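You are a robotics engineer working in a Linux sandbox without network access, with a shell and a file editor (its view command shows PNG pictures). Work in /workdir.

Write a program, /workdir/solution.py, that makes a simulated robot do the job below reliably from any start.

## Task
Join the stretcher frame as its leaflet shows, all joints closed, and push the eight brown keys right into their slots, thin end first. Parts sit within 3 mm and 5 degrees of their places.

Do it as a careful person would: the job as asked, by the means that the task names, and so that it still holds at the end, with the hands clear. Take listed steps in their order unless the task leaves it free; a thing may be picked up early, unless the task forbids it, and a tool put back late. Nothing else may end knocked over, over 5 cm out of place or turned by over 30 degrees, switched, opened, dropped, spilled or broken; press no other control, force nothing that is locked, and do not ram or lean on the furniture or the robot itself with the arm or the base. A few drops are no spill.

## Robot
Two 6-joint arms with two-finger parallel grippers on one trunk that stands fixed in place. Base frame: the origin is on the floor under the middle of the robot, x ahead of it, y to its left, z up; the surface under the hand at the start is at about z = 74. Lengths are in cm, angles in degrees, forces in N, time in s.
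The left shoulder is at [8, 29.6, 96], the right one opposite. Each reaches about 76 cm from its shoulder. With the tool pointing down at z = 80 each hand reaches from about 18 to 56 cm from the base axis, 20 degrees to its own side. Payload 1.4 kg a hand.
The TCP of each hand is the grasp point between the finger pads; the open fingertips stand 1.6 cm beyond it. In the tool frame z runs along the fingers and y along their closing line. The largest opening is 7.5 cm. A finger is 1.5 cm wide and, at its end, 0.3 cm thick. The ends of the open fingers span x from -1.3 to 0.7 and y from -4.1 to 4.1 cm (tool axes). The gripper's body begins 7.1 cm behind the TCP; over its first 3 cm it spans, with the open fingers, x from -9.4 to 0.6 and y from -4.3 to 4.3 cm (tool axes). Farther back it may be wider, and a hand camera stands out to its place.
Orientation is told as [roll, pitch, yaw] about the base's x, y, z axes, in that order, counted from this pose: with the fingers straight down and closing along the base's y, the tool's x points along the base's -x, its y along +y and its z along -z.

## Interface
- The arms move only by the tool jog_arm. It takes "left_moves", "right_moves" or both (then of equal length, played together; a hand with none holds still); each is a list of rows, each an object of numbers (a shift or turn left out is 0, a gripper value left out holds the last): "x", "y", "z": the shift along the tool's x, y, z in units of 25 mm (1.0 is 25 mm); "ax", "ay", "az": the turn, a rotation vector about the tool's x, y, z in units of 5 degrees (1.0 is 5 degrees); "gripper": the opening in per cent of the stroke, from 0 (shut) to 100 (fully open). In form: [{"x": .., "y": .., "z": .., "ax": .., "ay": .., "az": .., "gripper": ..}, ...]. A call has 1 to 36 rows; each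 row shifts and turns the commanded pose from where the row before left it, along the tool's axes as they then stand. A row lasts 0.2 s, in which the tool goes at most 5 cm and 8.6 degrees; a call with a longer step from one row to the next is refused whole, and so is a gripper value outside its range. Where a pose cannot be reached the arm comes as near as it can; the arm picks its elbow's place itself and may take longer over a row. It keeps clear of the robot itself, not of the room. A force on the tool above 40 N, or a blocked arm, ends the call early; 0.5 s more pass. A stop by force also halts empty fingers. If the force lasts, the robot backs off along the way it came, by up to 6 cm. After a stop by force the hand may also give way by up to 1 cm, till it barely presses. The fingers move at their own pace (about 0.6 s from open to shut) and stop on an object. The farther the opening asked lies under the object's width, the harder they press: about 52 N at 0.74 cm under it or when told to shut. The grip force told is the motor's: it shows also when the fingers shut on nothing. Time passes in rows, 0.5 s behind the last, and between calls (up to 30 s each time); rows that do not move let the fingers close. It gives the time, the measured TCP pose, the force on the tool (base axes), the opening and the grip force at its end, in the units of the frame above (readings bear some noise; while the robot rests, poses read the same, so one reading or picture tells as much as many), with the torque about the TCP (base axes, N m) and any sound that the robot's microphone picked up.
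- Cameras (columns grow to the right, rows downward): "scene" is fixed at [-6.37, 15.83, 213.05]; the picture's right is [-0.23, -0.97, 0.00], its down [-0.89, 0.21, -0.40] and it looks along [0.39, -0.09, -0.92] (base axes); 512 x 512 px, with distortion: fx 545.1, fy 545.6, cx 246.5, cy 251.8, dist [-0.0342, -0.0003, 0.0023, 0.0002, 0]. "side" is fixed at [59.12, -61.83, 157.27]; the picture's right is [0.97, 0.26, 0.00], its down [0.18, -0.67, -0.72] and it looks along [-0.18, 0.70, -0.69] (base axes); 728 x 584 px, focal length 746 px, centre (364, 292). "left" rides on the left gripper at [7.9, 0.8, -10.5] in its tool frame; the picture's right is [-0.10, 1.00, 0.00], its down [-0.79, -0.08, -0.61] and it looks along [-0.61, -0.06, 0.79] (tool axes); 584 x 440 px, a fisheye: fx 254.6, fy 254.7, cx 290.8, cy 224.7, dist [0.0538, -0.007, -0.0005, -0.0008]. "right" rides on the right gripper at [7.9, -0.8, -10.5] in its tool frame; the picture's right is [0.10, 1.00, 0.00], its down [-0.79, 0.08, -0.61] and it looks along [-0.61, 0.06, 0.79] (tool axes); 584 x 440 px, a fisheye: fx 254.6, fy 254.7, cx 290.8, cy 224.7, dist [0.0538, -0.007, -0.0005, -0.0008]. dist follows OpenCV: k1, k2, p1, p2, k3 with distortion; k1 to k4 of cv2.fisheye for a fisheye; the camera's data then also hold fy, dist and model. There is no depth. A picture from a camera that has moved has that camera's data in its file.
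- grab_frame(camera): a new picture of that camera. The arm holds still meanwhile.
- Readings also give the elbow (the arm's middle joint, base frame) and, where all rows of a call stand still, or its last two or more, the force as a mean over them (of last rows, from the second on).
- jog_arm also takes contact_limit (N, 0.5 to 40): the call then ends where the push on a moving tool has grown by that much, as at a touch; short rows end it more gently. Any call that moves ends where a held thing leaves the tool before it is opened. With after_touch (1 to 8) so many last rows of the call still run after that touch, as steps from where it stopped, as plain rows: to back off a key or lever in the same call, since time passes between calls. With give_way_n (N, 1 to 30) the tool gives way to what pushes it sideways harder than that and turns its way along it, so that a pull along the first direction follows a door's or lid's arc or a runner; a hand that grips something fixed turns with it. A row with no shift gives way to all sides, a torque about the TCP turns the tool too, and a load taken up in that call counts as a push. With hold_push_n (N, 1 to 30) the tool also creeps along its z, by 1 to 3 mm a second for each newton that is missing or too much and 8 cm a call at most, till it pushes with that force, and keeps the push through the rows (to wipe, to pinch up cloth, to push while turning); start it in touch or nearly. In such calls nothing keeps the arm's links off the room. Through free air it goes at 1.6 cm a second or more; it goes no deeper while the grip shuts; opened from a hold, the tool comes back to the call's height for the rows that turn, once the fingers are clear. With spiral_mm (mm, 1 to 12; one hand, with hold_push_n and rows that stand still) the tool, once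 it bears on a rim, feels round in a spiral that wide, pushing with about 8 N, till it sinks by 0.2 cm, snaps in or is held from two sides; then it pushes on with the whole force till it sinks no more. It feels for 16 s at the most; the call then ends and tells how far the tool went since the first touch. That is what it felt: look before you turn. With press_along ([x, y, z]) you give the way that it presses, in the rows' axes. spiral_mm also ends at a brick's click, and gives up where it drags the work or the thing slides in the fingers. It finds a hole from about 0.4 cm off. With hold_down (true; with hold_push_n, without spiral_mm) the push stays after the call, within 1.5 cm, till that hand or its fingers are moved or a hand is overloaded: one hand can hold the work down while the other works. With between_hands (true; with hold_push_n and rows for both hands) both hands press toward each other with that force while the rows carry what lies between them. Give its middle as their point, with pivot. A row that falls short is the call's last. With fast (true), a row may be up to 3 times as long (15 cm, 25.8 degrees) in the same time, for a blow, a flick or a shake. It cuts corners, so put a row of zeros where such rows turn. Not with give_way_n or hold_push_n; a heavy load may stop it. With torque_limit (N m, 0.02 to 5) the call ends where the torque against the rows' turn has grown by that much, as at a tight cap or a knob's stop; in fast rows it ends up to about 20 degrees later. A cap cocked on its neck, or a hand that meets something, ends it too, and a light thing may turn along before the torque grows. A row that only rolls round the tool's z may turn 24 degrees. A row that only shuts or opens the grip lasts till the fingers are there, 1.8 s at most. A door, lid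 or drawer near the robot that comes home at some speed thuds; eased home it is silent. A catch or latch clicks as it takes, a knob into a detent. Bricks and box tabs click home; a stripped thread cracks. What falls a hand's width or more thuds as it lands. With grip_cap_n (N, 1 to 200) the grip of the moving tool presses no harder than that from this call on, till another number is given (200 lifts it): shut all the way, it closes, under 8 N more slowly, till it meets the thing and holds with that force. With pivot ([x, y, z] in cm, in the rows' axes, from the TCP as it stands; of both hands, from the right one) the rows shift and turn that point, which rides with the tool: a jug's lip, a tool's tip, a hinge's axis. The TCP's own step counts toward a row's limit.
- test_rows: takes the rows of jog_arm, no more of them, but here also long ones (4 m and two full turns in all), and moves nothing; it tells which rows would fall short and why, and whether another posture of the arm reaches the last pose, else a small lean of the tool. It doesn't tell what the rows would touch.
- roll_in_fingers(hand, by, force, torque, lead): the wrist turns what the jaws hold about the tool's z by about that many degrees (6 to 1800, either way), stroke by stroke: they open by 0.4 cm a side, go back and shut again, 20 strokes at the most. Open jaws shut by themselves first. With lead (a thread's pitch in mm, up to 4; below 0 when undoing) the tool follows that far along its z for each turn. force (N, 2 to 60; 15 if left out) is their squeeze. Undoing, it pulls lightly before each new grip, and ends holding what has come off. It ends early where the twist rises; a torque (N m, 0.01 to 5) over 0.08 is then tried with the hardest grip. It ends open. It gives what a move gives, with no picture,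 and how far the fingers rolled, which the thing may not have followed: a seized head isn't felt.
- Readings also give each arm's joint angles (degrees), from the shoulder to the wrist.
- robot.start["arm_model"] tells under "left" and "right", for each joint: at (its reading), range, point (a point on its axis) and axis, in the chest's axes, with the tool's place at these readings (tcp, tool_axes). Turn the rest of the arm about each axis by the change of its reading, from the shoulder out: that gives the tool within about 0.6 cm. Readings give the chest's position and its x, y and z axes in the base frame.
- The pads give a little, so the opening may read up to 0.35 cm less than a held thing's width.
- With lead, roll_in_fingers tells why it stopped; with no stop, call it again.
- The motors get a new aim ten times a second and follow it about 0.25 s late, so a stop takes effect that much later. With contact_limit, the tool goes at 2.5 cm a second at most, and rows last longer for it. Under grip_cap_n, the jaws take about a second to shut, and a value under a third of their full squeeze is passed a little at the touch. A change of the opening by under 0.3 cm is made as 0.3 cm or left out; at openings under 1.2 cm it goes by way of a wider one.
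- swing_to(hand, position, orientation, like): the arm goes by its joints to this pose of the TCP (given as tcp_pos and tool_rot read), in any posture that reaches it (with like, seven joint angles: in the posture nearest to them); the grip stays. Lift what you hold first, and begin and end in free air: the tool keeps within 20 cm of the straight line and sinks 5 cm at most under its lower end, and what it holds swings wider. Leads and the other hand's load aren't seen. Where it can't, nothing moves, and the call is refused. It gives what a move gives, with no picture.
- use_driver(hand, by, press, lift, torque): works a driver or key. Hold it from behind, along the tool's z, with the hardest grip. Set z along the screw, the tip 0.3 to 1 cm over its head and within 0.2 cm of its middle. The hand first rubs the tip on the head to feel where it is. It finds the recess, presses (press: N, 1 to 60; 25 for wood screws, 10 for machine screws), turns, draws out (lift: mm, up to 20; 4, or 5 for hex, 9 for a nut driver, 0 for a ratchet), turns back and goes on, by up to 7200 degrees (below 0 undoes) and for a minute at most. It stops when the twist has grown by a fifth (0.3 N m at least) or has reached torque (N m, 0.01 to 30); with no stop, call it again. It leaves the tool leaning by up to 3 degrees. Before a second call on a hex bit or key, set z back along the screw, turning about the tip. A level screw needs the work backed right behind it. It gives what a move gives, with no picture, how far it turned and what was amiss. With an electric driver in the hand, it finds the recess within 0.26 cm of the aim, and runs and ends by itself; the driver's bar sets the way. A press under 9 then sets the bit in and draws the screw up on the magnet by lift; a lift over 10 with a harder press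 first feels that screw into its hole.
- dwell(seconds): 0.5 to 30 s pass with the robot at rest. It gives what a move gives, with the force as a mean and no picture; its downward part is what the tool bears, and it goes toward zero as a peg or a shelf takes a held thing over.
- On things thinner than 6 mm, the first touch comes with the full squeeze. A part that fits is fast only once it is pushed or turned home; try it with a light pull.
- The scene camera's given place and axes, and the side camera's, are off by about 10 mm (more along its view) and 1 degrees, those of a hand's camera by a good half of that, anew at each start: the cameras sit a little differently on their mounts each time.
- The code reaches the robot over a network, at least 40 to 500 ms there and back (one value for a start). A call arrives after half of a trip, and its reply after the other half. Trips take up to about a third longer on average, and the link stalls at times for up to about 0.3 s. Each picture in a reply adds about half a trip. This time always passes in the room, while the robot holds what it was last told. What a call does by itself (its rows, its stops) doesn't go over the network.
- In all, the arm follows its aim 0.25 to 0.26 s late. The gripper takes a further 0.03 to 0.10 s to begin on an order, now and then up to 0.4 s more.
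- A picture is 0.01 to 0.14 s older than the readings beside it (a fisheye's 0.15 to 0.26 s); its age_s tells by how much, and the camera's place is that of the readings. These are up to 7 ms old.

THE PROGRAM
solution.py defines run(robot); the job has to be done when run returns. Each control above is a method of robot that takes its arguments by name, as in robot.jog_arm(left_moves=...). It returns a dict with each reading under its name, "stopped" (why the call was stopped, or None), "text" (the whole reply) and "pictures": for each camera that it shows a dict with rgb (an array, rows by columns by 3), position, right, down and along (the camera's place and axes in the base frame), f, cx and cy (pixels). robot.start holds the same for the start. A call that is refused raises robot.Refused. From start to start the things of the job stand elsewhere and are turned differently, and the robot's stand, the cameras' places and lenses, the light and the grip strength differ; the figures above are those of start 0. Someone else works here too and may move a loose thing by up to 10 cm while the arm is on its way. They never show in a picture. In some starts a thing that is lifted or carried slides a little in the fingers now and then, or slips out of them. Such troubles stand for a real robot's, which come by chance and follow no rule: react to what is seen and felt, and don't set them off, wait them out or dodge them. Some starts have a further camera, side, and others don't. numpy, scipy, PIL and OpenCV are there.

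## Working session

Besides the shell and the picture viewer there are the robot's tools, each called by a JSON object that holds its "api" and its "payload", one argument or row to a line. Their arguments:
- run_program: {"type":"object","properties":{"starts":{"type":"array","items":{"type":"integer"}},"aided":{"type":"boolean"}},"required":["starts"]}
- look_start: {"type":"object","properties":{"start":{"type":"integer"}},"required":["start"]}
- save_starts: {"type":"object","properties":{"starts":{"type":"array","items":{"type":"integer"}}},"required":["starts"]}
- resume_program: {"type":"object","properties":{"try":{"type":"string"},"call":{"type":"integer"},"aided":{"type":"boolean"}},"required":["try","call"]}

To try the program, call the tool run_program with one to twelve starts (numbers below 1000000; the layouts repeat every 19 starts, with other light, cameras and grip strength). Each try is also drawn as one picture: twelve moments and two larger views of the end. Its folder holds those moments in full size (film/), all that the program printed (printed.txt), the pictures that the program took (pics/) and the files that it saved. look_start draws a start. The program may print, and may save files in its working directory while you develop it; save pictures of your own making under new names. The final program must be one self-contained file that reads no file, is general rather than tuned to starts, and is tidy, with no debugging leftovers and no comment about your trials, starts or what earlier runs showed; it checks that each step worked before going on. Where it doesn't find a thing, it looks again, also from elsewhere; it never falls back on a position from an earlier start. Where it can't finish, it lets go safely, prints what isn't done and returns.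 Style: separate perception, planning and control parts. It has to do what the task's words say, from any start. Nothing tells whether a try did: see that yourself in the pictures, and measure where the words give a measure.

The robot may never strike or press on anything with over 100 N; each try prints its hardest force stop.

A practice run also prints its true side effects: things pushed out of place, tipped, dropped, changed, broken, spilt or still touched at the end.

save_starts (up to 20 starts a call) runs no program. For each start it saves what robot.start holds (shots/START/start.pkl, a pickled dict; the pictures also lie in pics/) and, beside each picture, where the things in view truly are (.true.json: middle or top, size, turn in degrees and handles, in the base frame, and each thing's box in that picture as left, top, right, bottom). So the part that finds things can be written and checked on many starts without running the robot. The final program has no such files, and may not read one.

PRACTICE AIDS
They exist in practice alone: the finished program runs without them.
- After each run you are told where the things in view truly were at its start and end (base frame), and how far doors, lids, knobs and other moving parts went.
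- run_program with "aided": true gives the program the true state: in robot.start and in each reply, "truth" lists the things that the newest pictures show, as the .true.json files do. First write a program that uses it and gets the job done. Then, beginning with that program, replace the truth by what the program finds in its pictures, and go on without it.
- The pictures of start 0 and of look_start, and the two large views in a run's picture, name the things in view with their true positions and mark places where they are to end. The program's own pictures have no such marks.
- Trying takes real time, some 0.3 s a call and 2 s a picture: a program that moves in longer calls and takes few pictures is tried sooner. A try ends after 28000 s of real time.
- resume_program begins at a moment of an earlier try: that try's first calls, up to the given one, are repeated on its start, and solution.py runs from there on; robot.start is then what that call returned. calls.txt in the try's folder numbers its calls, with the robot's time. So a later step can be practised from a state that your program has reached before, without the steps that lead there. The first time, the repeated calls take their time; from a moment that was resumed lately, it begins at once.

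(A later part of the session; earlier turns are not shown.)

View /workdir/pics/m.png

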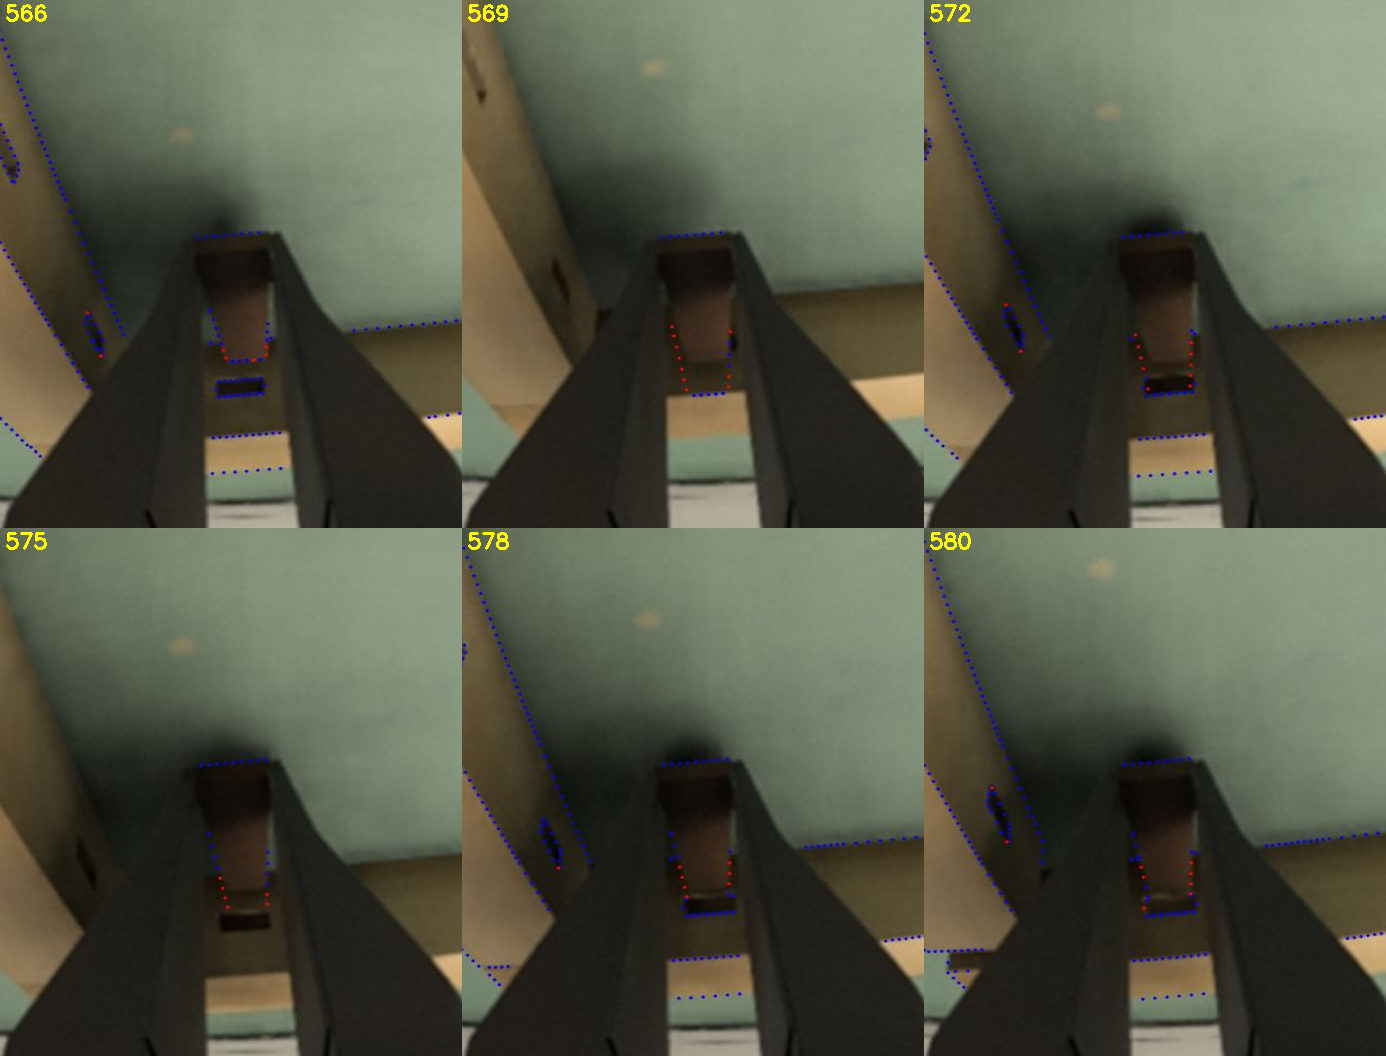

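```bash
cd /workdir && cat > dev/f.sh <<'E'
#!/bin/bash
# f.sh run from to : compact log between call numbers
awk -v a=$2 -v b=${3:-99999} '{n=0} /^STEP|^SETBACK/{n=$2} /^    look/{n=$2} /^      #/{n=substr($1,2)} n{cur=n+0} cur>=a&&cur<=b' /workdir/runs/$1/log.txt | sed 's/ r0:[0-9/!]*//; s/ S \[\([0-9. -]*\) 7[0-9.]*|[^ ]* [^ ]* / S[\1 /; s/ t=[0-9.]* p=/ /; s/ g=[0-9.]* $//; s/ [a-zA-Z][0-9]*:[0-9/]*!\( \|$\)/ /g; s/ [a-zA-Z][0-9]*:[0-9/]*!\( \|$\)/ /g; s/^ *//; s/, /,/g' | cut -c1-${W:-190}
E
dev/f.sh 029_start16 96 124; echo; dev/f.sh 029_start16 298 326 | grep -v '^#'; echo; dev/f.sh 029_start5 150 175
```

```text
#96 r n=1 [62.18,-12.36,79.84] r=[-19.0,-42.7,89.6] F=[0.6,0.4,0.7] w=4.93
#97 r n=10 [64.14,-9.04,76.31] r=[-19.2,-43.0,90.4] F=[-1.9,-1.0,0.1] w=4.93
#98 r n=1 [64.04,-9.13,76.02] r=[-19.4,-42.6,89.9] F=[4.0,0.5,-0.2] w=4.93
#99 r n=1 [64.06,-9.15,76.15] r=[-19.5,-42.7,89.9] F=[-0.5,-0.3,-1.1] w=4.93
#100 r n=2 [63.99,-9.25,76.22] r=[-18.6,-42.4,89.1] F=[-2.0,-0.6,0.1] w=3.19
#101 r n=3 [63.73,-9.41,76.55] r=[-17.2,-42.1,88.0] F=[-1.1,-0.6,-2.9] w=3.19
look 102 right 0.9s L2:49/51 s3:89/122 s4:36/42 k8:5/12! k12:2/10! 
held S1 [65.08 -2.37 75.85|-13.3 0.6 75.1] grip [-3.45 0.02 4.77|-179.8 -44.4 180.0] T[64.8,-3.9,76.3] -105.0
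#103 r n=2 [64.03,-9.34,76.89] r=[-17.8,-42.2,88.4] F=[0.3,0.1,-0.4] w=4.48
#104 r n=7 [62.35,-12.63,80.45] r=[-18.3,-42.4,88.4] F=[2.4,0.8,-1.9] w=4.48
look 105 right 0.2s S1:108/108 L2:82/102 s3:156/161 s4:49/52 b5:51/53 k9:4/12! k13:3/9!
SETBACK 105 the part has slid in the fingers ['join','g','bring','lift','look_at_load']
STEP 105 t=236.8 S1(65.4,-2.6,75)f8.0 L2(33.8,-1.8,-90)f8.0 s3(45.2,-11.1,-180)f4.1 s4(56.3,22.7,150)f8.0 b5(71.6,25.9,161)f0.0
bring S1[65.39 -2.56 75.70|0.0 -0.0 75.4]
take S1[65.39 -2.56 75.70|0.0 -0.0 75.4] right hold(at-4.4 flip0 p45 sk-15)
#106 r n=1 [62.34,-12.76,81.18] r=[-19.1,-42.7,89.4] F=[0.4,0.5,-0.8] w=4.98
look 107 right 0.2s S1:111/111 L2:80/103 s3:159/163 s4:48/50 b5:54/57 k9:4/12! k13:3/9!
#108 r n=3 [62.3,-12.71,80.19] r=[-19.9,-43.1,90.3] F=[-3.5,0.6,0.8] w=4.98
#109 r n=1 [62.28,-12.7,79.97] r=[-19.6,-43.2,90.1] F=[-2.0,-0.3,0.3] w=4.98
#110 r n=1 [62.23,-12.64,79.81] r=[-19.4,-43.2,90.0] F=[-2.3,-0.5,0.2] w=4.98
#111 r n=10 [64.04,-9.35,76.27] r=[-19.6,-43.5,90.8] F=[-2.9,-0.4,1.2] w=4.98
#112 r n=1 [64.42,-9.4,76.43] r=[-20.3,-42.9,91.0] F=[-3.3,-0.8,1.3] w=4.98
#113 r n=1 [63.98,-9.49,76.04] r=[-19.2,-42.6,89.8] F=[3.2,1.0,-1.8] w=4.98
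SETBACK 113 the fingers are blocked ['join','g','bring','g','take','descend']
#114 r n=8 [61.66,-13.81,80.6] r=[-18.9,-42.6,89.1] F=[3.0,1.0,-1.6] w=4.98
look 115 right 0.3s S1:112/112 L2:77/100 s3:177/180 s4:46/47 b5:53/57 k9:4/12! k13:3/9!
STEP 115 t=251.5 S1(65.4,-2.6,75)f8.0 L2(33.8,-1.8,-90)f8.0 s3(45.2,-11.1,-180)f6.1 s4(56.3,22.7,150)f8.0 b5(71.6,25.9,161)f0.0
bring S1[65.38 -2.55 75.70|0.0 -0.1 75.5]
take S1[65.38 -2.55 75.70|0.0 -0.1 75.5] right hold(at-4.6 flip1 p35 sk-8)
#116 r n=30 [63.0,-11.43,81.33] r=[9.3,34.8,-98.3] F=[-4.6,0.0,0.5] w=4.68
look 117 right 0.2s S1:169/183 L2:22/22 s3:102/112 k7:4/12! k11:2/10! 
#118 r n=4 [62.81,-11.51,79.76] r=[8.4,34.6,-99.1] F=[-1.1,-0.3,-0.4] w=4.68
#119 r n=1 [62.84,-11.53,79.39] r=[8.2,34.6,-99.2] F=[-2.8,0.3,0.6] w=4.68
#120 r n=1 [62.95,-11.53,79.53] r=[8.4,34.6,-99.1] F=[-3.1,-0.7,0.7] w=4.68
#121 r n=9 [64.43,-9.92,77.32] r=[8.2,34.1,-100.6] F=[1.3,-0.4,4.4] w=4.68 g=0.1 EVENT ["stopped in row 9 (right hand): the force on the tool changed by as much as was asked; the commanded p
SETBACK 121 stopped in row 9 (right hand): the force on the tool changed by as much as was asked; the commanded pose now lies on the row's line,as far along as the tool got ['join','g','brin
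#122 r n=6 [63.44,-11.77,79.92] r=[8.3,33.9,-100.5] F=[2.1,0.9,-0.7] w=4.68
look 123 right 0.2s S1:175/182 s3:118/127 k7:4/12! k11:2/10! 
STEP 123 t=269.2 S1(65.5,-2.3,76)f8.0 L2(33.9,-1.9,-90)f8.0 s3(45.3,-11.0,-180)f6.1 s4(56.3,22.7,150)f8.0 b5(71.5,26.0,161)f0.0
bring S1[65.47 -2.27 75.70|0.0 -0.0 75.7]
pull S1[65.47 -2.27 75.70|0.0 -0.0 75.7] right hold(at-17.9 flip0 p0 sk-30) c3.2
#124 r n=32 [62.76,-21.69,80.54] r=[-27.7,0.7,76.8] F=[-0.9,-0.2,0.4] w=0.0

look 300 left 0.5s S1:61/61 b5:60/97! k12:1/9! 
held b5 [71.69 26.11 76.18|0.2 -0.6 161.4] grip [-4.49 -0.02 3.93|180.0 34.8 0.0] T[71.7,24.4,76.2] -110.0
look 305 left 0.2s S1:102/109 s4:43/43 b5:117/126 k12:1/9! 
SETBACK 305 the part has slid in the fingers ['join','g','bring','lift','look_at_load']
STEP 305 t=558.8 s3[ 0.02  0.12 -0.21] s4[-0.04  0.02  0.29] L2[ 0.51  5.94 -1.14] keys 
bring b5[71.79 26.20 75.70|-0.0 -0.0 159.8]
take b5[71.79 26.20 75.70|-0.0 -0.0 159.8] left hold(at4.9 flip1 p-35 sk0)
look 307 left 0.2s S1:87/89 s4:34/34 b5:116/127 k11:1/8! 
look 316 left 0.1s S1:62/65 b5:67/94 k11:1/8! 
held b5 [71.77 26.25 76.23|0.5 -0.7 159.0] grip [-4.66 -0.07 3.64|-179.4 35.2 0.8] T[71.7,24.7,76.2] -111.0
look 318 left 1.0s S1:186/186 L2:385/387 s3:139/140 s4:149/150 k11:9/16
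held b5 [45.53 -2.10 81.42|-0.5 -0.4 -179.1] grip [-4.69 -0.06 3.67|-179.5 35.0 0.6] T[45.2,-3.2,81.4] -90.0 misfit [-0.02  2.84 -0.48] off -0.09 S[56.78 -1.81 91.3]
look 322 left 0.6s S1:160/160 L2:434/440 s3:123/126 s4:111/111 b5:70/70 k12:6/16! k13:8/14
SETBACK 322 the part has slid in the fingers ['join','g','bring','carry','look_at_load']
STEP 322 t=587.7 s3[-0.03  0.11  0.16] s4[-0.02  0.03  0.21] b5[-0.14  2.86  0.23] L2[ 0.44  5.92 -1.08] keys 
slide b5[45.52 -2.20 75.70|-0.0 -0.0 -178.5] right hold(at-0.1 flip1 p-12 sk0) c0.2
take b5[45.52 -2.20 75.70|-0.0 -0.0 -178.5] right hold(at-0.1 flip1 p-12 sk0)
look 325 right 0.6s S1:218/219 L2:141/142 s3:162/166 s4:172/174 b5:172/181 

#150 l n=21 [37.72,11.44,85.8] r=[0.0,-44.3,-29.6] F=[1.4,-0.3,0.2] w=7.46
look 151 left 0.5s S1:180/301 L2:88/96 b3:131/135 s4:54/56 s5:90/93 k12:4/12!
STEP 151 t=304.1  keys 
bring S1[49.14 16.69 75.70|0.0 0.0 -89.7]
take S1[49.14 16.69 75.70|0.0 0.0 -89.7] left hold(at0.1 flip0 p0 sk0)
#152 l n=14 [50.33,16.1,81.96] r=[4.7,-1.4,-89.8] F=[0.1,-0.7,0.7] w=4.75
look 153 left 0.4s L2:176/200 s4:105/128 s5:110/112 k12:4/12!
#154 l n=5 [50.26,16.44,79.82] r=[4.7,-1.9,-90.1] F=[-1.0,0.2,0.8] w=4.75
#155 l n=1 [50.41,16.38,79.84] r=[4.8,-1.9,-90.2] F=[-3.0,0.7,1.0] w=4.75
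#156 l n=8 [50.36,16.29,76.27] r=[4.6,-1.8,-90.3] F=[-1.8,0.1,0.2] w=4.75
#157 l n=2 [50.52,16.3,76.29] r=[5.1,-1.9,-90.2] F=[0.2,0.3,1.9] w=3.36
#158 l n=4 [50.22,16.39,77.13] r=[4.1,-1.2,-90.1] F=[-0.8,-0.1,-2.7] w=3.36
look 159 left 0.2s S1:127/128 L2:144/172 s4:86/101 s5:130/132 k12:4/12!
held S1 [49.02 16.90 76.64|-1.3 0.9 -89.5] grip [0.01 0.03 0.13|179.6 0.0 -180.0] T[50.2,17.2,76.3] -90.0
#160 l n=36 [50.11,16.37,84.16] r=[3.7,-1.0,-81.5] F=[-0.3,0.2,0.7] w=0.0 g=45.0 EVENT ['stopped in row 6 (left hand): the held thing left the tool; the commanded pose is now the measured on
SETBACK 160 stopped in row 6 (left hand): the held thing left the tool; the commanded pose is now the measured one ['join','g','bring','carry','move','play','send']
#161 l n=2 [50.11,16.37,84.17] r=[3.7,-1.0,-81.5] F=[-0.4,0.1,-0.2] w=4.0
STEP 161 t=321.3 L2(27.1,16.0,-90)f8.0 b3(35.5,-8.8,-1)f0.0 s4(38.5,28.2,0)f4.9 s5(57.8,28.3,-60)f5.2
view [48.87 16.79 74.  ]
#162 l n=9 [46.42,15.29,88.98] r=[24.9,-0.9,-109.9] F=[2.5,-1.5,-0.2] w=7.5
look 163 left 0.8s L2:152/168 b3:44/45 s4:130/161 s5:38/40 LOST S1
STEP 163 t=323.9 L2(27.1,16.0,-90)f8.0 b3(35.4,-8.7,-1)f0.0 s4(38.5,28.2,0)f5.0 s5(58.3,28.1,-63)f5.2
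survey
#164 l n=22 [18.68,54.76,97.27] r=[5.1,-2.2,-1.1] F=[0.5,1.3,0.5] w=7.5
look 165 scene 1.0s S1:117/165 L2:122/166 b3:63/79 s4:64/84 s5:83/89
STEP 165 t=329.9 S1(49.4,16.8,-95)f0.0 L2(27.1,16.1,-90)f8.0 b3(35.5,-8.6,-1)f0.0 s4(38.6,28.3,0)f5.0 s5(58.3,28.2,-63)f5.2
bring S1[49.39 16.84 75.70|0.0 0.0 -95.2]
take S1[49.39 16.84 75.70|0.0 0.0 -95.2] left hold(at0.1 flip0 p0 sk0)
#166 l n=25 [50.58,16.4,81.53] r=[5.1,-1.7,-95.1] F=[-2.3,1.5,1.1] w=4.8
look 167 left 0.3s L2:163/185 s4:113/173 s5:108/111
#168 l n=4 [50.6,16.16,79.95] r=[5.3,-1.8,-95.7] F=[-1.3,0.9,1.9] w=4.8
#169 l n=1 [50.54,16.18,79.74] r=[5.2,-1.7,-95.8] F=[-2.0,0.4,-0.4] w=4.8
#170 l n=8 [50.64,16.13,76.36] r=[5.3,-1.8,-95.9] F=[-0.2,0.5,0.5] w=4.8
#171 l n=2 [50.61,16.13,76.34] r=[5.2,-1.7,-96.0] F=[-1.9,0.5,1.2] w=3.36
#172 l n=3 [50.51,16.22,76.94] r=[5.0,-1.7,-95.9] F=[1.0,-0.5,-3.5] w=3.36
look 173 left 0.2s S1:128/129 L2:129/154 s4:90/120 s5:102/107
held S1 [49.30 16.88 76.37|-0.5 0.4 -95.3] grip [0.11 0.03 0.19|179.6 -0.4 -180.0] T[50.5,17.4,76.0] -96.0
#174 l n=36 [50.69,16.09,84.46] r=[-4.4,0.0,87.7] F=[0.1,0.1,-3.4] w=3.36
#175 l n=1 [50.65,16.05,84.49] r=[-4.5,0.1,89.2] F=[2.8,-0.6,-1.2] w=3.36
```

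```bash
cd /workdir && wc -l src/*.py dev/*.py && cat src/80_job.py
```

```text
   141 src/10_geometry.py
    61 src/15_kinematics.py
   132 src/20_shapes.py
   290 src/30_edges.py
   132 src/35_search.py
   372 src/40_world.py
   195 src/45_eyes.py
   155 src/50_holds.py
   150 src/55_space.py
   220 src/60_plan.py
    89 src/65_frame.py
   113 src/70_arm.py
   413 src/75_skills.py
   228 src/80_job.py
    37 dev/base.py
    10 dev/crop.py
    45 dev/devtools.py
    20 dev/ex1.py
    11 dev/ex10.py
    35 dev/ex11.py
    32 dev/ex12.py
    35 dev/ex13.py
    40 dev/ex14.py
    34 dev/ex15.py
    16 dev/ex16.py
    21 dev/ex17.py
    15 dev/ex18.py
    25 dev/ex2.py
    39 dev/ex3.py
    34 dev/ex4.py
    40 dev/ex5.py
    11 dev/ex6.py
    43 dev/ex7.py
    23 dev/ex8.py
    23 dev/ex9.py
    14 dev/exlib.py
    66 dev/fake.py
   104 dev/harness.py
    27 dev/kin.py
    38 dev/lib.py
    64 dev/lib0.py
    13 dev/m.py
    11 dev/mont.py
     1 dev/opt.py
    19 dev/pl18.py
    11 dev/pl19.py
    21 dev/pl20.py
    27 dev/plotlay.py
     6 dev/sub.py
    10 dev/t1.py
    13 dev/t10.py
    18 dev/t11.py
    22 dev/t12.py
    42 dev/t13.py
    17 dev/t14.py
    40 dev/t15.py
    18 dev/t16.py
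    16 dev/t17.py
    13 dev/t18.py
     8 dev/t19.py
    15 dev/t2.py
     9 dev/t20.py
    12 dev/t21.py
    12 dev/t22.py
    24 dev/t3.py
    56 dev/t4.py
    48 dev/t5.py
    24 dev/t6.py
    27 dev/t7.py
    13 dev/t8.py
     5 dev/t9.py
  4164 total
# ======================================================================================
# The job
# ======================================================================================

MOST_STEPS = 160
SURE_FACING = 1.5


class Job:
    """Does, step by step, the first thing on the leaflet that is not yet seen to be done."""

    def __init__(self, robot):
        self.eyes = Eyes(robot)
        self.world, self.planner = self.eyes.world, Planner(self.eyes)
        self.skills = Skills(robot, self.planner)
        self.tries = Counter()
        self.frame = None           # known once the stamped bar lies at the site
        self.checked = False        # nothing was touched since the last look over the whole frame
        self.keying = False         # the frame was seen to be closed, so the keys are next

    def may_try(self, limit, *what):
        self.tries[what] += 1
        return self.tries[what] <= limit

    def run(self):
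        try:
            for _ in range(MOST_STEPS):
                try:
                    self.skills.recover(self.frame)
                    if not (self.find_parts() or self.get_acquainted() or self.join() or self.key_up() or self.close_up()):
                        break
                except Setback as setback:
                    self.note(setback)
        except GiveUp as reason:
            print("Stopped:", reason)
        self.finish()

    def note(self, setback):
        if not self.may_try(40, "setback"):
            raise GiveUp(setback)

    def find_parts(self):
        """Looks for a lost part: where it last was, from the fixed camera, and then all over the bench."""
        for thing in self.world.all:
            if thing.lost and self.may_try(16, "find", thing):
                turn = self.tries["find", thing]
                near = thing if thing.pose is not None else self.world.rack
                if turn % 4 == 2 or self.eyes.terrain is None:
                    self.skills.survey()
                elif turn in (1, 3, 7) and near.pose is not None:
                    self.skills.view(apply(level(near.pose, TABLE_Z), lattice((-8, 0, 8), (-8, 0, 8), [0])), height=88.0)
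                else:
                    areas = lattice((38, 58), (-25, -5, 15, 35, 50), [TABLE_Z])
                    self.skills.view(areas[7 * turn % len(areas)] + lattice((-8, 0, 8), (-8, 0, 8), [0]), height=90.0)
                for other in self.world.things:
                    del self.tries["find", other]
                return True
            if thing.lost and thing.shape is not KEY:
                raise GiveUp("a part can't be found")
        return False

    def get_acquainted(self):
        """Looks closely at the parts with both hands, which also shows the arms' errors; then chooses the site."""
        world, eyes = self.world, self.eyes
        if self.planner.site is not None:
            return False
        for name, things in (("right", world.keys), ("left", world.longs + world.pieces)):
            if self.may_try(3, "first looks", name):
                points = np.array([thing.pose[:3, 3] for thing in things if not thing.lost] or [world.rack.pose[:3, 3]])
                self.skills.view(points, names=[name], height=92.0 - 2 * self.tries["first looks", name])
                return True
        for thing in world.longs + world.pieces:
            known = eyes.stamp_known() if thing.shape is LONG else eyes.brace_known()
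            if not known and self.may_try(2, "kind", thing):
                self.skills.view(apply(thing.pose, footprint(thing.shape) * (1, 1, -1)))
                return True
            if self.see_holes(thing, "first"):
                return True
        self.skills.survey()
        self.planner.choose_site()
        return True

    def see_holes(self, bar, occasion):
        """Looks at the face in which a bar's holes are believed to be, unless they were seen."""
        if bar.shape is BRACE or bar.facing >= SURE_FACING or not self.may_try(3, "holes", bar, occasion):
            return False
        holes = bar.shape.holes[np.abs(bar.shape.holes[:, 0]) < CORNER_AT - 1]
        self.skills.view(apply(bar.pose, holes), bar.pose[:3, 1], height=84.0)
        return True

    def join(self):
        """The stamped bar, the short bars, the brace and the other long bar, in this order."""
        planner, frame = self.planner, Frame(self.world)
        stamped, closing = frame.stamped, frame.closing
        frame.keep_solid()
        off = difference(stamped.pose, planner.site)
        begun = any(map(frame.entered, frame.pieces)) and self.frame
        placed = begun or (norm(off[:2]) < (2.0 if self.frame else 0.4) and abs(off[5]) < (6 if self.frame else 1.5))
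        self.frame, planner.joined = (frame, frame.bars()) if placed else (None, [])
        planner.joined += [key for key in frame.keys if key.host]
        if not begun and closing in planner.lying_in(planner.lanes() + zones_at(LONG, planner.site)):
            return self.bring(closing, [[planner.waiting_place()]])
        if not placed:
            return self.bring(stamped, [[planner.site]])
        if not frame.entered(closing):
            if self.see_holes(stamped, "laid"):
                return True
            for piece in frame.pieces:
                if not frame.lined_up(piece, STAGING_GAP + 1.0):
                    return self.bring(piece, [[frame.place_of(piece, STAGING_GAP)]])
                if not frame.entered(piece):
                    return self.see_holes(piece, "laid") or self.slide(piece)
            piece = frame.astray()
            if piece and self.may_try(3, "straighten", piece, self.tries["slide", closing]):
                return self.slide(piece)
            if not frame.lined_up(closing, planner.wait - FRAME_DEPTH + 4):
                return self.bring(closing, [[planner.waiting_place()], [frame.place_of(closing, STAGING_GAP + 0.5)]])
            return self.see_holes(closing, "laid") or self.slide(closing)
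        if not self.keying:
            self.keying = not self.close_up()
            return True
        return frame.openness() > 0.8 and self.may_try(8, "press again") and self.slide(closing)

    def close_up(self):
        """Looks over the frame, corner by corner, and presses it shut if a joint is open."""
        frame = self.frame
        if not self.checked:
            self.skills.jolt(frame)
            for side in (1, -1):
                self.skills.view(apply(frame.stamped.pose, lattice(side * np.array([13.2, 18.4]), (1.6, 15.2), [1])))
            self.checked = True
            return True
        return frame.openness() > 0.15 and self.may_try(3, "press", self.keying) and self.slide(frame.closing)

    def slide(self, bar):
        frame = self.frame
        if not self.may_try(20, "slide", bar):
            raise GiveUp("a joint does not close")
        self.checked = False
        way = np.array([frame.place_of(bar, gap) for gap in np.linspace(0, frame.misfit(bar).gap, 4)])
        ends = [Zone(where, np.array([SHORT_HALF if bar.shape is not LONG else LONG_HALF, BAR_WIDTH / 2]) + 0.2)
                for where in way]
        grasp = self.planner.hold_for([bar.pose, way[0]], holds_for(bar.shape)[0], bar)
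        blockers = grasp.blockers + self.planner.lying_in(ends, bar, *frame.pieces, frame.closing)
        if blockers:
            return self.bring(blockers[0], clear=zones_at(bar.shape, way[0]) + zones_at(bar.shape, bar.pose, 1.0))
        self.skills.slide(frame, bar, grasp)
        return True

    def key_up(self):
        """The keys of the long bars, then those of the short bars."""
        frame, planner = self.frame, self.planner
        for number, (slot, depth) in enumerate(zip(frame.slots, frame.depths())):
            key = frame.key_in(slot)
            spare = [key for key in frame.keys if not key.lost and not key.host]
            if depth > KEY_HOME - 0.15 or not (key or spare) or not self.may_try(10, "slot", number):
                continue
            self.checked = False
            if depth > 1.2:
                grasp = planner.hold_for([slot.key_at(KEY_HOME)], squeezes_for(slot.corner), slot.bar, *frame.keys)
                self.skills.squeeze(frame, slot, key, grasp)
            elif key:
                grasp = planner.hold_for([key.pose, slot.key_at(KEY_ENTRY, True)], holds_for(KEY)[0], *frame.keys)
                self.skills.enter(self.skills.take(key, grasp.name, grasp.hold), frame, slot)
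            else:
                key = min(spare, key=lambda k: norm(k.pose[:2, 3] - slot.key_at(0)[:2, 3]) + 20 * k.pose[2, 3]
                          + 30 * self.tries["take", k])
                self.bring(key, [[slot.key_at(KEY_READY, True), slot.key_at(KEY_ENTRY, True)]], slot=slot)
            return True
        return False

    def bring(self, thing, goals=(), clear=(), slot=None):
        """One step toward getting a part to a goal or, without goals, out of the zones to keep clear."""
        planner, skills = self.planner, self.skills
        if len(clear) > 12:
            raise GiveUp("the parts block each other")
        if goals and thing.shape is not KEY:
            zones = zones_at(thing.shape, goals[0][0])
            for blocker in planner.lying_in(zones, thing):
                return self.bring(blocker, clear=zones)
        route = Route(planner, thing, goals, clear)
        most_skew = max(23 - 7 * self.tries["take", thing], 8)
        plan = route.grasp(most_skew)
        if not plan and thing.shape is KEY:
            self.tries["take", thing] += 1
            skills.view(thing.pose[None, :3, 3])
            raise Setback("a key can't be taken where it lies")
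        plan = plan or planner.pull_for(thing, most_skew)
        if plan.blockers:
            around = [Zone(thing.pose, thing.shape.half[:2] + (2, 5))]
            return self.bring(plan.blockers[0], clear=[*clear, *around])
        if isinstance(plan, Pull):
            skills.pull(thing, plan)
            return True
        self.tries["take", thing] += 1
        arm = skills.take(thing, plan.name, plan.hold)
        skills.lift(arm)
        del self.tries["take", thing]
        where, path, is_goal = route.destination(plan.name, thing.shape is not KEY or not plan.hold.skew)
        skills.carry(arm, path)
        if is_goal and slot:
            skills.enter(arm, self.frame, slot)
        else:
            skills.lay(arm, where)
        return True

    def finish(self):
        """Leaves the hands empty and clear, and tells what is not done."""
        for _ in range(3):
            try:
                self.skills.recover(self.frame)
                self.skills.park(*HANDS)
                break
            except Setback:
                continue
        frame = self.frame
        if not frame or not all(map(frame.entered, frame.homes)):
            print("Not done: the frame is not joined, and the keys are not in.")
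            return
        missing = (frame.depths() < KEY_HOME - 0.3).sum()
        if frame.openness() > 0.3:
            print("Not done: a joint is not closed.")
        if missing:
            print(f"Not done: {missing} of the keys are not right in.")


def run(robot):
    Job(robot).run()
```

```bash
cd /workdir && cat src/75_skills.py | head -420
```

```text
# ======================================================================================
# Control: looking, taking, laying down, sliding and keying
# ======================================================================================

PARKED = {"left": pose((18, 52, 97), TOOL_DOWN), "right": pose((18, -52, 97), TOOL_DOWN)}
KEY_GRIP, LIGHT_GRIP, SQUEEZE = 12.0, 3.0, 25.0
TOUCH = 18.0            # a rise in force that friction alone doesn't give
LOWEST_TIP = TABLE_Z + 0.15
HOVER, PRELOAD = 0.3, 0.35      # how high a bar is lined up, and how far under the bench it is then told to be


def backed_off(tool, height):
    """The tool drawn back along its fingers till their tips are at this height."""
    lowest = hand_at(tool, 4.0)[:, 2].min()
    return tool @ pose((0, 0, -max(height - lowest, 0) / max(-tool[2, 2], 0.5)))


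def top_of(thing):
    return thing.pose[2, 3] + thing.shape.half[2]


class Skills:
    """The single acts of the job. Each checks its outcome and raises a Setback if that is wrong."""

    def __init__(self, robot, planner):
        self.planner, self.eyes, self.world = planner, planner.eyes, planner.world
        self.arms = {name: Arm(robot, self.world, name) for name in HANDS}

    def park(self, *names):
        """Takes hands to the robot's sides, out of the way and out of the fixed camera's view."""
        for arm in map(self.arms.get, names):
            if norm(arm.tool[:3, 3] - PARKED[arm.name][:3, 3]) < 6:
                continue
            if self.eyes.terrain is None:
                arm.move(PARKED[arm.name])
            else:
                arm.move(*self.planner.space().travel(arm.model, PARKED[arm.name], arm.opening))

    def reach(self, name, tool, opening):
        """Brings an empty hand to a pose."""
        self.park(*(other for other in HANDS if other != name))
        arm = self.arms[name]
        arm.move(*self.planner.space().travel(arm.model, tool, opening), opening=opening)
        return arm

    def survey(self):
        self.park(*HANDS)
        self.eyes.survey()

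    def view(self, points, normal=UP, names=HANDS, height=86.0):
        """Looks at points of a face with a hand's camera."""
        name, tool = self.planner.viewpoint(points, normal, names, height)
        self.reach(name, tool, FULL_OPENING)
        self.eyes.look(name)

    def hover(self, name, opening, thing, over, tolerance):
        """Brings a hand to the pose that over() gives for the thing, and corrects it by what the camera shows."""
        planned = thing.pose
        arm = self.reach(name, shifted(over(), 1.5 * UP), opening)
        for again in (False, True, True):
            self.eyes.look(name)
            moved = difference(thing.pose, planned)
            if thing.lost or norm(moved[:3]) > 1.2 or norm(moved[3:]) > 10:
                raise Setback("the part has moved")
            off = norm(difference(over(), arm.tool)[:2])
            arm.steer(over(), shift=0.1, turn=0.5)
            if off < (2 if again else 1) * tolerance:
                break
        return arm

    def descend(self, arm, tool, tolerance):
        arm.steer(tool, speed=0.8, shift=tolerance, turn=0.6, contact_limit=TOUCH)
        if norm(difference(tool, arm.tool)[:3]) > 0.4:
            raise Setback("the fingers are blocked")

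    def take(self, thing, name, hold):
        """Closes a hand on a part."""
        is_key = thing.shape is KEY
        height = top_of(thing) + 0.6
        if thing in self.planner.joined and is_key:
            height = BAR_TOP + 0.3
        arm = self.hover(name, hold.opening, thing, lambda: backed_off(thing.pose @ hold.tool, height),
                         0.0 if is_key else 0.3)
        tool = thing.pose @ hold.tool
        self.descend(arm, shifted(tool, max(LOWEST_TIP - hand_at(tool, hold.opening)[:, 2].min(), 0) * UP),
                     0.07 if is_key else 0.15)
        arm.grip(0, KEY_GRIP if is_key else FULL_FORCE)
        self.world.attach(thing, arm.model)
        self.world.seat(thing, (0.05, 0.05, 0.04, 1, 1, 3) if is_key else (0.04, 0.05, 0.08, 1, 0.5, 0.5))
        self.check_grip(arm)
        return arm

    @staticmethod
    def grips(arm):
        width = 2 * arm.load.shape.corners[0, :, 1].max()
        return -0.5 < arm.opening - width < 0.6

    def check_grip(self, arm):
        if not self.grips(arm):
            raise Setback("the part is not between the fingers")

    def look_at_load(self, arm, doubt=0.08):
        """Sees how the part lies in the fingers; it may have slid."""
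        self.check_grip(arm)
        thing = arm.load
        self.world.loosen([thing], doubt * np.array([1, 0.25, 1, 5, 20, 5]), arm.tool)
        if thing not in self.eyes.look(arm.name).seen and thing.shape is not KEY:
            self.set_down(arm, shifted(arm.tool, self.drop_of(thing) * UP), 0.8)
            raise Setback("the part has slid in the fingers")

    def drop_of(self, thing):
        """How far a part in the hand must rise to rest on what is under it."""
        return min(self.planner.space(thing).rise(apply(thing.pose, footprint(thing.shape)), 0.0), 0.0)

    def lift(self, arm):
        tool = shifted(arm.tool, (1.5 if arm.load.shape is KEY else 0.9) * UP)
        arm.move(in_reach(arm.model, tool), speed=0.8)
        self.look_at_load(arm)

    def carry(self, arm, path):
        arm.move(*path, speed=2.5, turn=6.0)
        self.look_at_load(arm)

    def lay(self, arm, where):
        """Lowers the part in the hand to a pose on the bench and lets go."""
        thing = arm.load
        tool = where @ inverse(thing.grip)
        tool = shifted(tool, max(LOWEST_TIP - hand_at(tool, arm.opening)[:, 2].min(), 0.04) * UP)
        arm.steer(shifted(tool, max(thing.pose[2, 3] - where[2, 3], 0.5) * UP), shift=0.1, turn=0.4, tries=2)
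        self.set_down(arm, tool, 0.15)

    def set_down(self, arm, tool, doubt):
        """Lowers the hand to a pose, or till the part in it stands, and lets go."""
        thing = arm.load
        try:
            arm.steer(tool, speed=0.8, shift=0.12, turn=0.6, tries=2, contact_limit=TOUCH)
        except Setback:
            doubt = 0.8
        self.let_go(arm)
        self.world.loosen([thing], doubt * np.array([1, 1, 1.5, 13, 13, 20 if thing.shape is KEY else 5]))
        self.world.rest([thing], rest_height(thing.shape))
        self.withdraw(arm, top_of(thing))

    def let_go(self, arm, gap=1.3):
        arm.grip(arm.opening + gap)
        self.world.detach(arm.load)

    def withdraw(self, arm, top):
        """Draws the fingers back from a part, and sees how it lies."""
        arm.move(backed_off(arm.tool, top + 1.5), speed=1.5)
        self.eyes.look(arm.name)

    def pull(self, bar, plan):
        """Lays the shut fingers over a bar's far edge and draws it nearer."""
        arm = self.hover(plan.name, 0.0, bar, lambda: shifted(bar.pose @ plan.hold.tool, 1.3 * UP), 0.2)
        way = -np.sign(plan.hold.skew) * bar.pose[:3, 1]
        arm.nudge(-1.3 * UP, 0.5)
        self.world.put(bar, plan.result, (1, 1, 0.003, 0.02, 0.02, 6))
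        arm.nudge(0.5 * way - 1.3 * UP, 0.4)
        arm.nudge(plan.length * way, 0.6)
        arm.nudge(5 * UP)
        self.eyes.look(arm.name)

    def jolt(self, frame):
        """Something has touched the frame: it may have moved as a whole, and each bar by itself."""
        bars = [bar for bar in frame.bars() if not bar.holder]
        self.world.loosen(bars, (0.15, 0.15, 0, 0, 0, 0.4))
        for bar in bars:
            self.world.loosen([bar], (0.1, 0.1, 0, 0, 0, 0.4))

    def slide(self, frame, bar, grasp):
        """Slides a bar that lies before its joints home along the bench."""
        arm = self.take(bar, grasp.name, grasp.hold)
        floor = arm.model.reading[2, 3]
        self.eyes.look(arm.name)
        if frame.entered(bar):
            if bar is not frame.closing:
                arm.press_to(floor, PRELOAD)
            self.ease(arm, frame)
        for attempt in range(5):
            if frame.entered(bar):
                break
            if attempt == 4:
                raise Setback("a tenon does not go in")
            if attempt:
                arm.nudge(0.3 * frame.stamped.pose[:3, 1], 0.3)
                arm.relax()
                arm.grip(0)
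                self.world.seat(bar, (0.04, 0.02, 0.08, 0.3, 0.5, 0.3))
            self.line_up(arm, frame, floor)
            self.ease(arm, frame)
            self.glide(arm, frame, TENON_LENGTH - 0.8)
        end = -0.45 if bar is frame.closing else 0.0
        for gap in (0.5, end, end):
            if frame.misfit(bar).gap > max(gap, 0) + 0.12:
                self.glide(arm, frame, gap)
        arm.relax()
        if bar is not frame.closing:
            self.straighten(arm, frame)
        self.let_go(arm)
        self.world.loosen([bar], (0.05, 0.05, 0.1, 1, 1, 0.3))
        self.world.rest([bar], BAR_Z)
        self.withdraw(arm, BAR_TOP)

    def line_up(self, arm, frame, floor):
        """Sets the bar in the hand down right before its joints. floor is the height read while it lies on the bench."""
        bar, bias = arm.load, 0.0
        for _ in range(3):
            for _ in range(3):
                where = shifted(frame.mouth(bar), HOVER * UP - bias * frame.stamped.pose[:3, 0])
                arm.steer(where @ inverse(bar.grip), speed=0.6, turn=0.4)
                self.look_at_load(arm, 0.02)
                if abs(frame.off_line(bar) + bias) < 0.08:
                    break
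            aimed = frame.off_line(bar)
            arm.press_to(floor, PRELOAD / (2 if bar is frame.closing else 1))
            self.settle(arm)
            if abs(frame.off_line(bar)) < 0.12:
                break
            bias = np.clip(frame.off_line(bar) - aimed, -0.2, 0.2)
            arm.nudge((PRELOAD + HOVER) * UP)

    def ease(self, arm, frame):
        """Loosens the grip, so that the bar lies flat on the bench whatever the wrist does.

        A piece is then kept pressed down lightly; the closing bar is left free, to be pushed by one finger.
        """
        bar = arm.load
        if bar is frame.closing:
            self.let_go(arm, 0.4)
            self.world.rest([bar], BAR_Z)
            way, slack = -frame.stamped.pose[:3, 1], arm.opening / 2 - bar.shape.half[1]
            arm.nudge((slack + 0.1) * way, 0.2)
            self.world.shift([bar], max((arm.tool - bar.pose)[:3, 3] @ way - slack, 0) * way)
            self.world.attach(bar, arm.model)
            self.world.loosen([bar], (0.02, 0.05, 0, 0, 0, 0.3), arm.tool)
        else:
            arm.grip(0, LIGHT_GRIP)
            self.settle(arm)

    def settle(self, arm):
        self.world.loosen([arm.load], (0.015, 0.02, 0.1, 1, 2, 0.3), arm.tool)
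        self.world.rest([arm.load], BAR_Z)

    def step_to(self, arm, where):
        """The level step of the tool that takes the bar in it to a pose."""
        return difference(where @ inverse(level(arm.load.pose, BAR_Z)) @ arm.tool, arm.tool)

    def glide(self, arm, frame, gap):
        """Moves the bar in the hand over the bench till it is this far from home, and sees where it has got to."""
        bar, stamped = arm.load, frame.stamped
        way, across = -unit(stamped.pose[:3, 1] * (1, 1, 0)), unit(stamped.pose[:3, 0] * (1, 1, 0))
        for _ in range(10):
            step, misfit = self.step_to(arm, frame.place_of(bar, gap)), frame.misfit(bar)
            ahead = misfit.gap - gap
            if ahead < (0.06 if gap > -0.1 else 0.15):
                break
            stride = 0.25 if misfit.gap > TENON_LENGTH - 0.1 else 0.6
            guided = bar is frame.closing and misfit.gap < TENON_LENGTH - 0.7
            aside = 0 if guided else -0.5 * np.clip(frame.off_line(bar), -0.3, 0.3) * min(ahead / 0.25, 1)
            turn = 0 if bar is frame.closing else 0.4 * step[5]
            arm.nudge(np.r_[min(ahead + 0.05, stride) * way + aside * across, 0, 0, turn], 0.25)
            self.settle(arm)
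        pushed = [other for other in frame.bars() if other is not bar] if bar is frame.closing else [stamped]
        beyond = max(-frame.misfit(bar).gap, 0)
        frame.keep_solid()
        self.world.shift(pushed, beyond * way)
        self.world.loosen(pushed, (0.05, 0.3, 0, 0, 0, 0.8), stamped.pose)
        self.jolt(frame)
        self.eyes.look(arm.name)
        frame.keep_solid()
        if stamped.lost:
            raise Setback("the frame has moved")

    def straighten(self, arm, frame):
        """Swings a piece that is home about its joint till it stands square."""
        piece = arm.load
        for _ in range(3):
            near, far = frame.tenons(piece)
            if abs(far) < 0.07:
                break
            joint = frame.place_of(piece, 0)[:3, 3] - (SHORT_HALF + 1) * frame.stamped.pose[:3, 1]
            swing = pose(joint) @ flat(0, 0, 0, np.degrees(far / (2 * SHORT_HALF + 3.2))) @ pose(-joint)
            arm.nudge(self.step_to(arm, swing @ level(piece.pose, BAR_Z)), 0.3)
            self.settle(arm)

    def aim(self, arm, slot, above):
        """Brings the tip of the key in the hand to just before its slot; gives the step that is still to be made.

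        The joints stick, so the height that counts is the mean of those after a swing up and a swing down.
        """
        key, start = arm.load, slot.key_at(-0.3, True) @ pose((0, 0, above))

        def miss():
            return apply(start, (KEY_HALF, 0, 0)) - apply(key.pose, (KEY_HALF, 0, 0))

        step = miss()
        for _ in range(3):
            arm.wiggle(step, 0.25, 2)
            first = miss()[2]
            arm.wiggle(np.zeros(3), -0.25, 1)
            self.eyes.look(arm.name)
            start = slot.key_at(-0.3, True) @ pose((0, 0, above))
            step = np.r_[miss()[:2], (first + miss()[2]) / 2]
            if norm(step) < 0.2:
                break
        return step

    def advance(self, arm, frame, slot, step, swing, strokes):
        """Works the key in the hand along its slot; gives how deep it is then."""
        key = arm.load
        arm.wiggle(step, swing, strokes)
        self.jolt(frame)
        self.world.loosen([slot.bar], (0, 0.2, 0, 0, 0, 0.6), slot.bar.pose)
        self.world.loosen([key], (0.05, 0.02, 0.05, 0.5, 2, 0.5), arm.tool)
        self.eyes.look(arm.name)
        self.check_grip(arm)
        return slot.tip_of(key)[0]

    def enter(self, arm, frame, slot):
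        """Puts the key in the hand part way into its slot; a light grip lets it follow the slot."""
        key = arm.load
        if slot.tip_of(key)[0] < 0:
            ready = slot.key_at(KEY_READY, True)
            arm.steer(shifted(ready, (key.pose[2, 3] - ready[2, 3]) * UP) @ inverse(key.grip), shift=0.15, turn=1, tries=2)
            self.descend(arm, ready @ inverse(key.grip), 0.15)
        arm.grip(0, LIGHT_GRIP)
        self.look_at_load(arm)
        depth, way = slot.tip_of(key)[0], slot.key_at(0, True)[:3, 0]
        for above in (0.05, -0.25, 0.35):
            if depth > KEY_CAUGHT:
                break
            arm.nudge(self.aim(arm, slot, above), 0.2)
            depth = self.advance(arm, frame, slot, way, 0.32, 6)
            if depth <= KEY_CAUGHT:
                arm.nudge(-1.2 * way, 0.3)
                self.look_at_load(arm)
                if frame.openness() > 1.2:
                    break
        if depth <= KEY_CAUGHT:
            raise Setback("a key does not go in")
        for _ in range(3):
            if depth < KEY_ENTRY - 0.3:
                depth = self.advance(arm, frame, slot, (KEY_ENTRY + 0.15 - depth) * way, 0.18, 5)
        self.leave_key(arm, slot)
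        self.withdraw(arm, BAR_TOP)

    def leave_key(self, arm, slot):
        """Lets go of a key that sticks in its slot."""
        key = arm.load
        arm.relax()
        self.let_go(arm, 0.6)
        where = inverse(slot.bar.pose) @ key.pose
        self.world.tie(key, slot.bar, slot.bar.pose @ level(where, 0), (0.1, 0.1, 0.05, 1, 2, 2))

    def squeeze(self, frame, slot, key, grasp):
        """Closes the jaws across a key and its bar, which pushes the key home without moving the bar."""
        spare = (KEY_HOME - slot.tip_of(key)[0]) / 2

        def tool(back):
            return slot.key_at(KEY_HOME) @ pose((-back, 0, 0)) @ grasp.hold.tool

        arm = self.hover(grasp.name, FULL_OPENING, slot.bar, lambda: backed_off(tool(spare), BAR_TOP + 0.5), 0.15)
        self.descend(arm, tool(spare), 0.1)
        arm.steer(tool(0), speed=0.4, tries=1)
        arm.grip(0, 2 * LIGHT_GRIP)
        span = arm.grip(0, SQUEEZE)
        arm.grip(span + 1.0)
        self.jolt(frame)
        if span > KEY_SPAN - 0.5:
            depth = min(KEY_HOME + KEY_SPAN - span * abs(grasp.hold.tool[0, 1]), KEY_HOME)
            self.world.tie(key, slot.bar, slot.key_at(depth), (0.06, 0.06, 0.03, 1, 1, 2))
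        else:
            self.world.unsettle(key)
        self.withdraw(arm, BAR_TOP)

    def recover(self, frame):
        """After a setback: puts down whatever a hand still holds, and raises the hands."""
        for arm in self.arms.values():
            thing = arm.load
            if thing and not self.grips(arm):
                self.world.lose(thing)
                arm.grip(max(arm.opening, 2 * thing.shape.half[1]) + 0.8)
            elif thing:
                self.put_down(arm, frame)
            if hand_at(arm.tool, arm.opening)[:, 2].min() < BAR_TOP + 1:
                if frame:
                    self.jolt(frame)
                try:
                    self.withdraw(arm, BAR_TOP)
                except Setback:
                    arm.move(in_reach(arm.model, shifted(arm.tool, 5 * UP)), speed=1.5)

    def put_down(self, arm, frame):
        thing = arm.load
        for slot in frame.slots if frame and thing.shape is KEY else ():
            if slot.holds(thing):
                return self.leave_key(arm, slot)
        if thing.pose[2, 3] > rest_height(thing.shape) + 0.35:
            try:
                where, path, _ = Route(self.planner, thing).destination(arm.name, False)
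                self.carry(arm, path)
                return self.lay(arm, where)
            except Setback:
                if not arm.load or not self.grips(arm):
                    raise
                return self.set_down(arm, shifted(arm.tool, self.drop_of(thing) * UP), 0.3)
        arm.relax()
        self.let_go(arm, 0.8)
        self.world.loosen([thing], (0.3, 0.3, 0.3, 3, 3, 3))
        self.world.rest([thing], rest_height(thing.shape))
```

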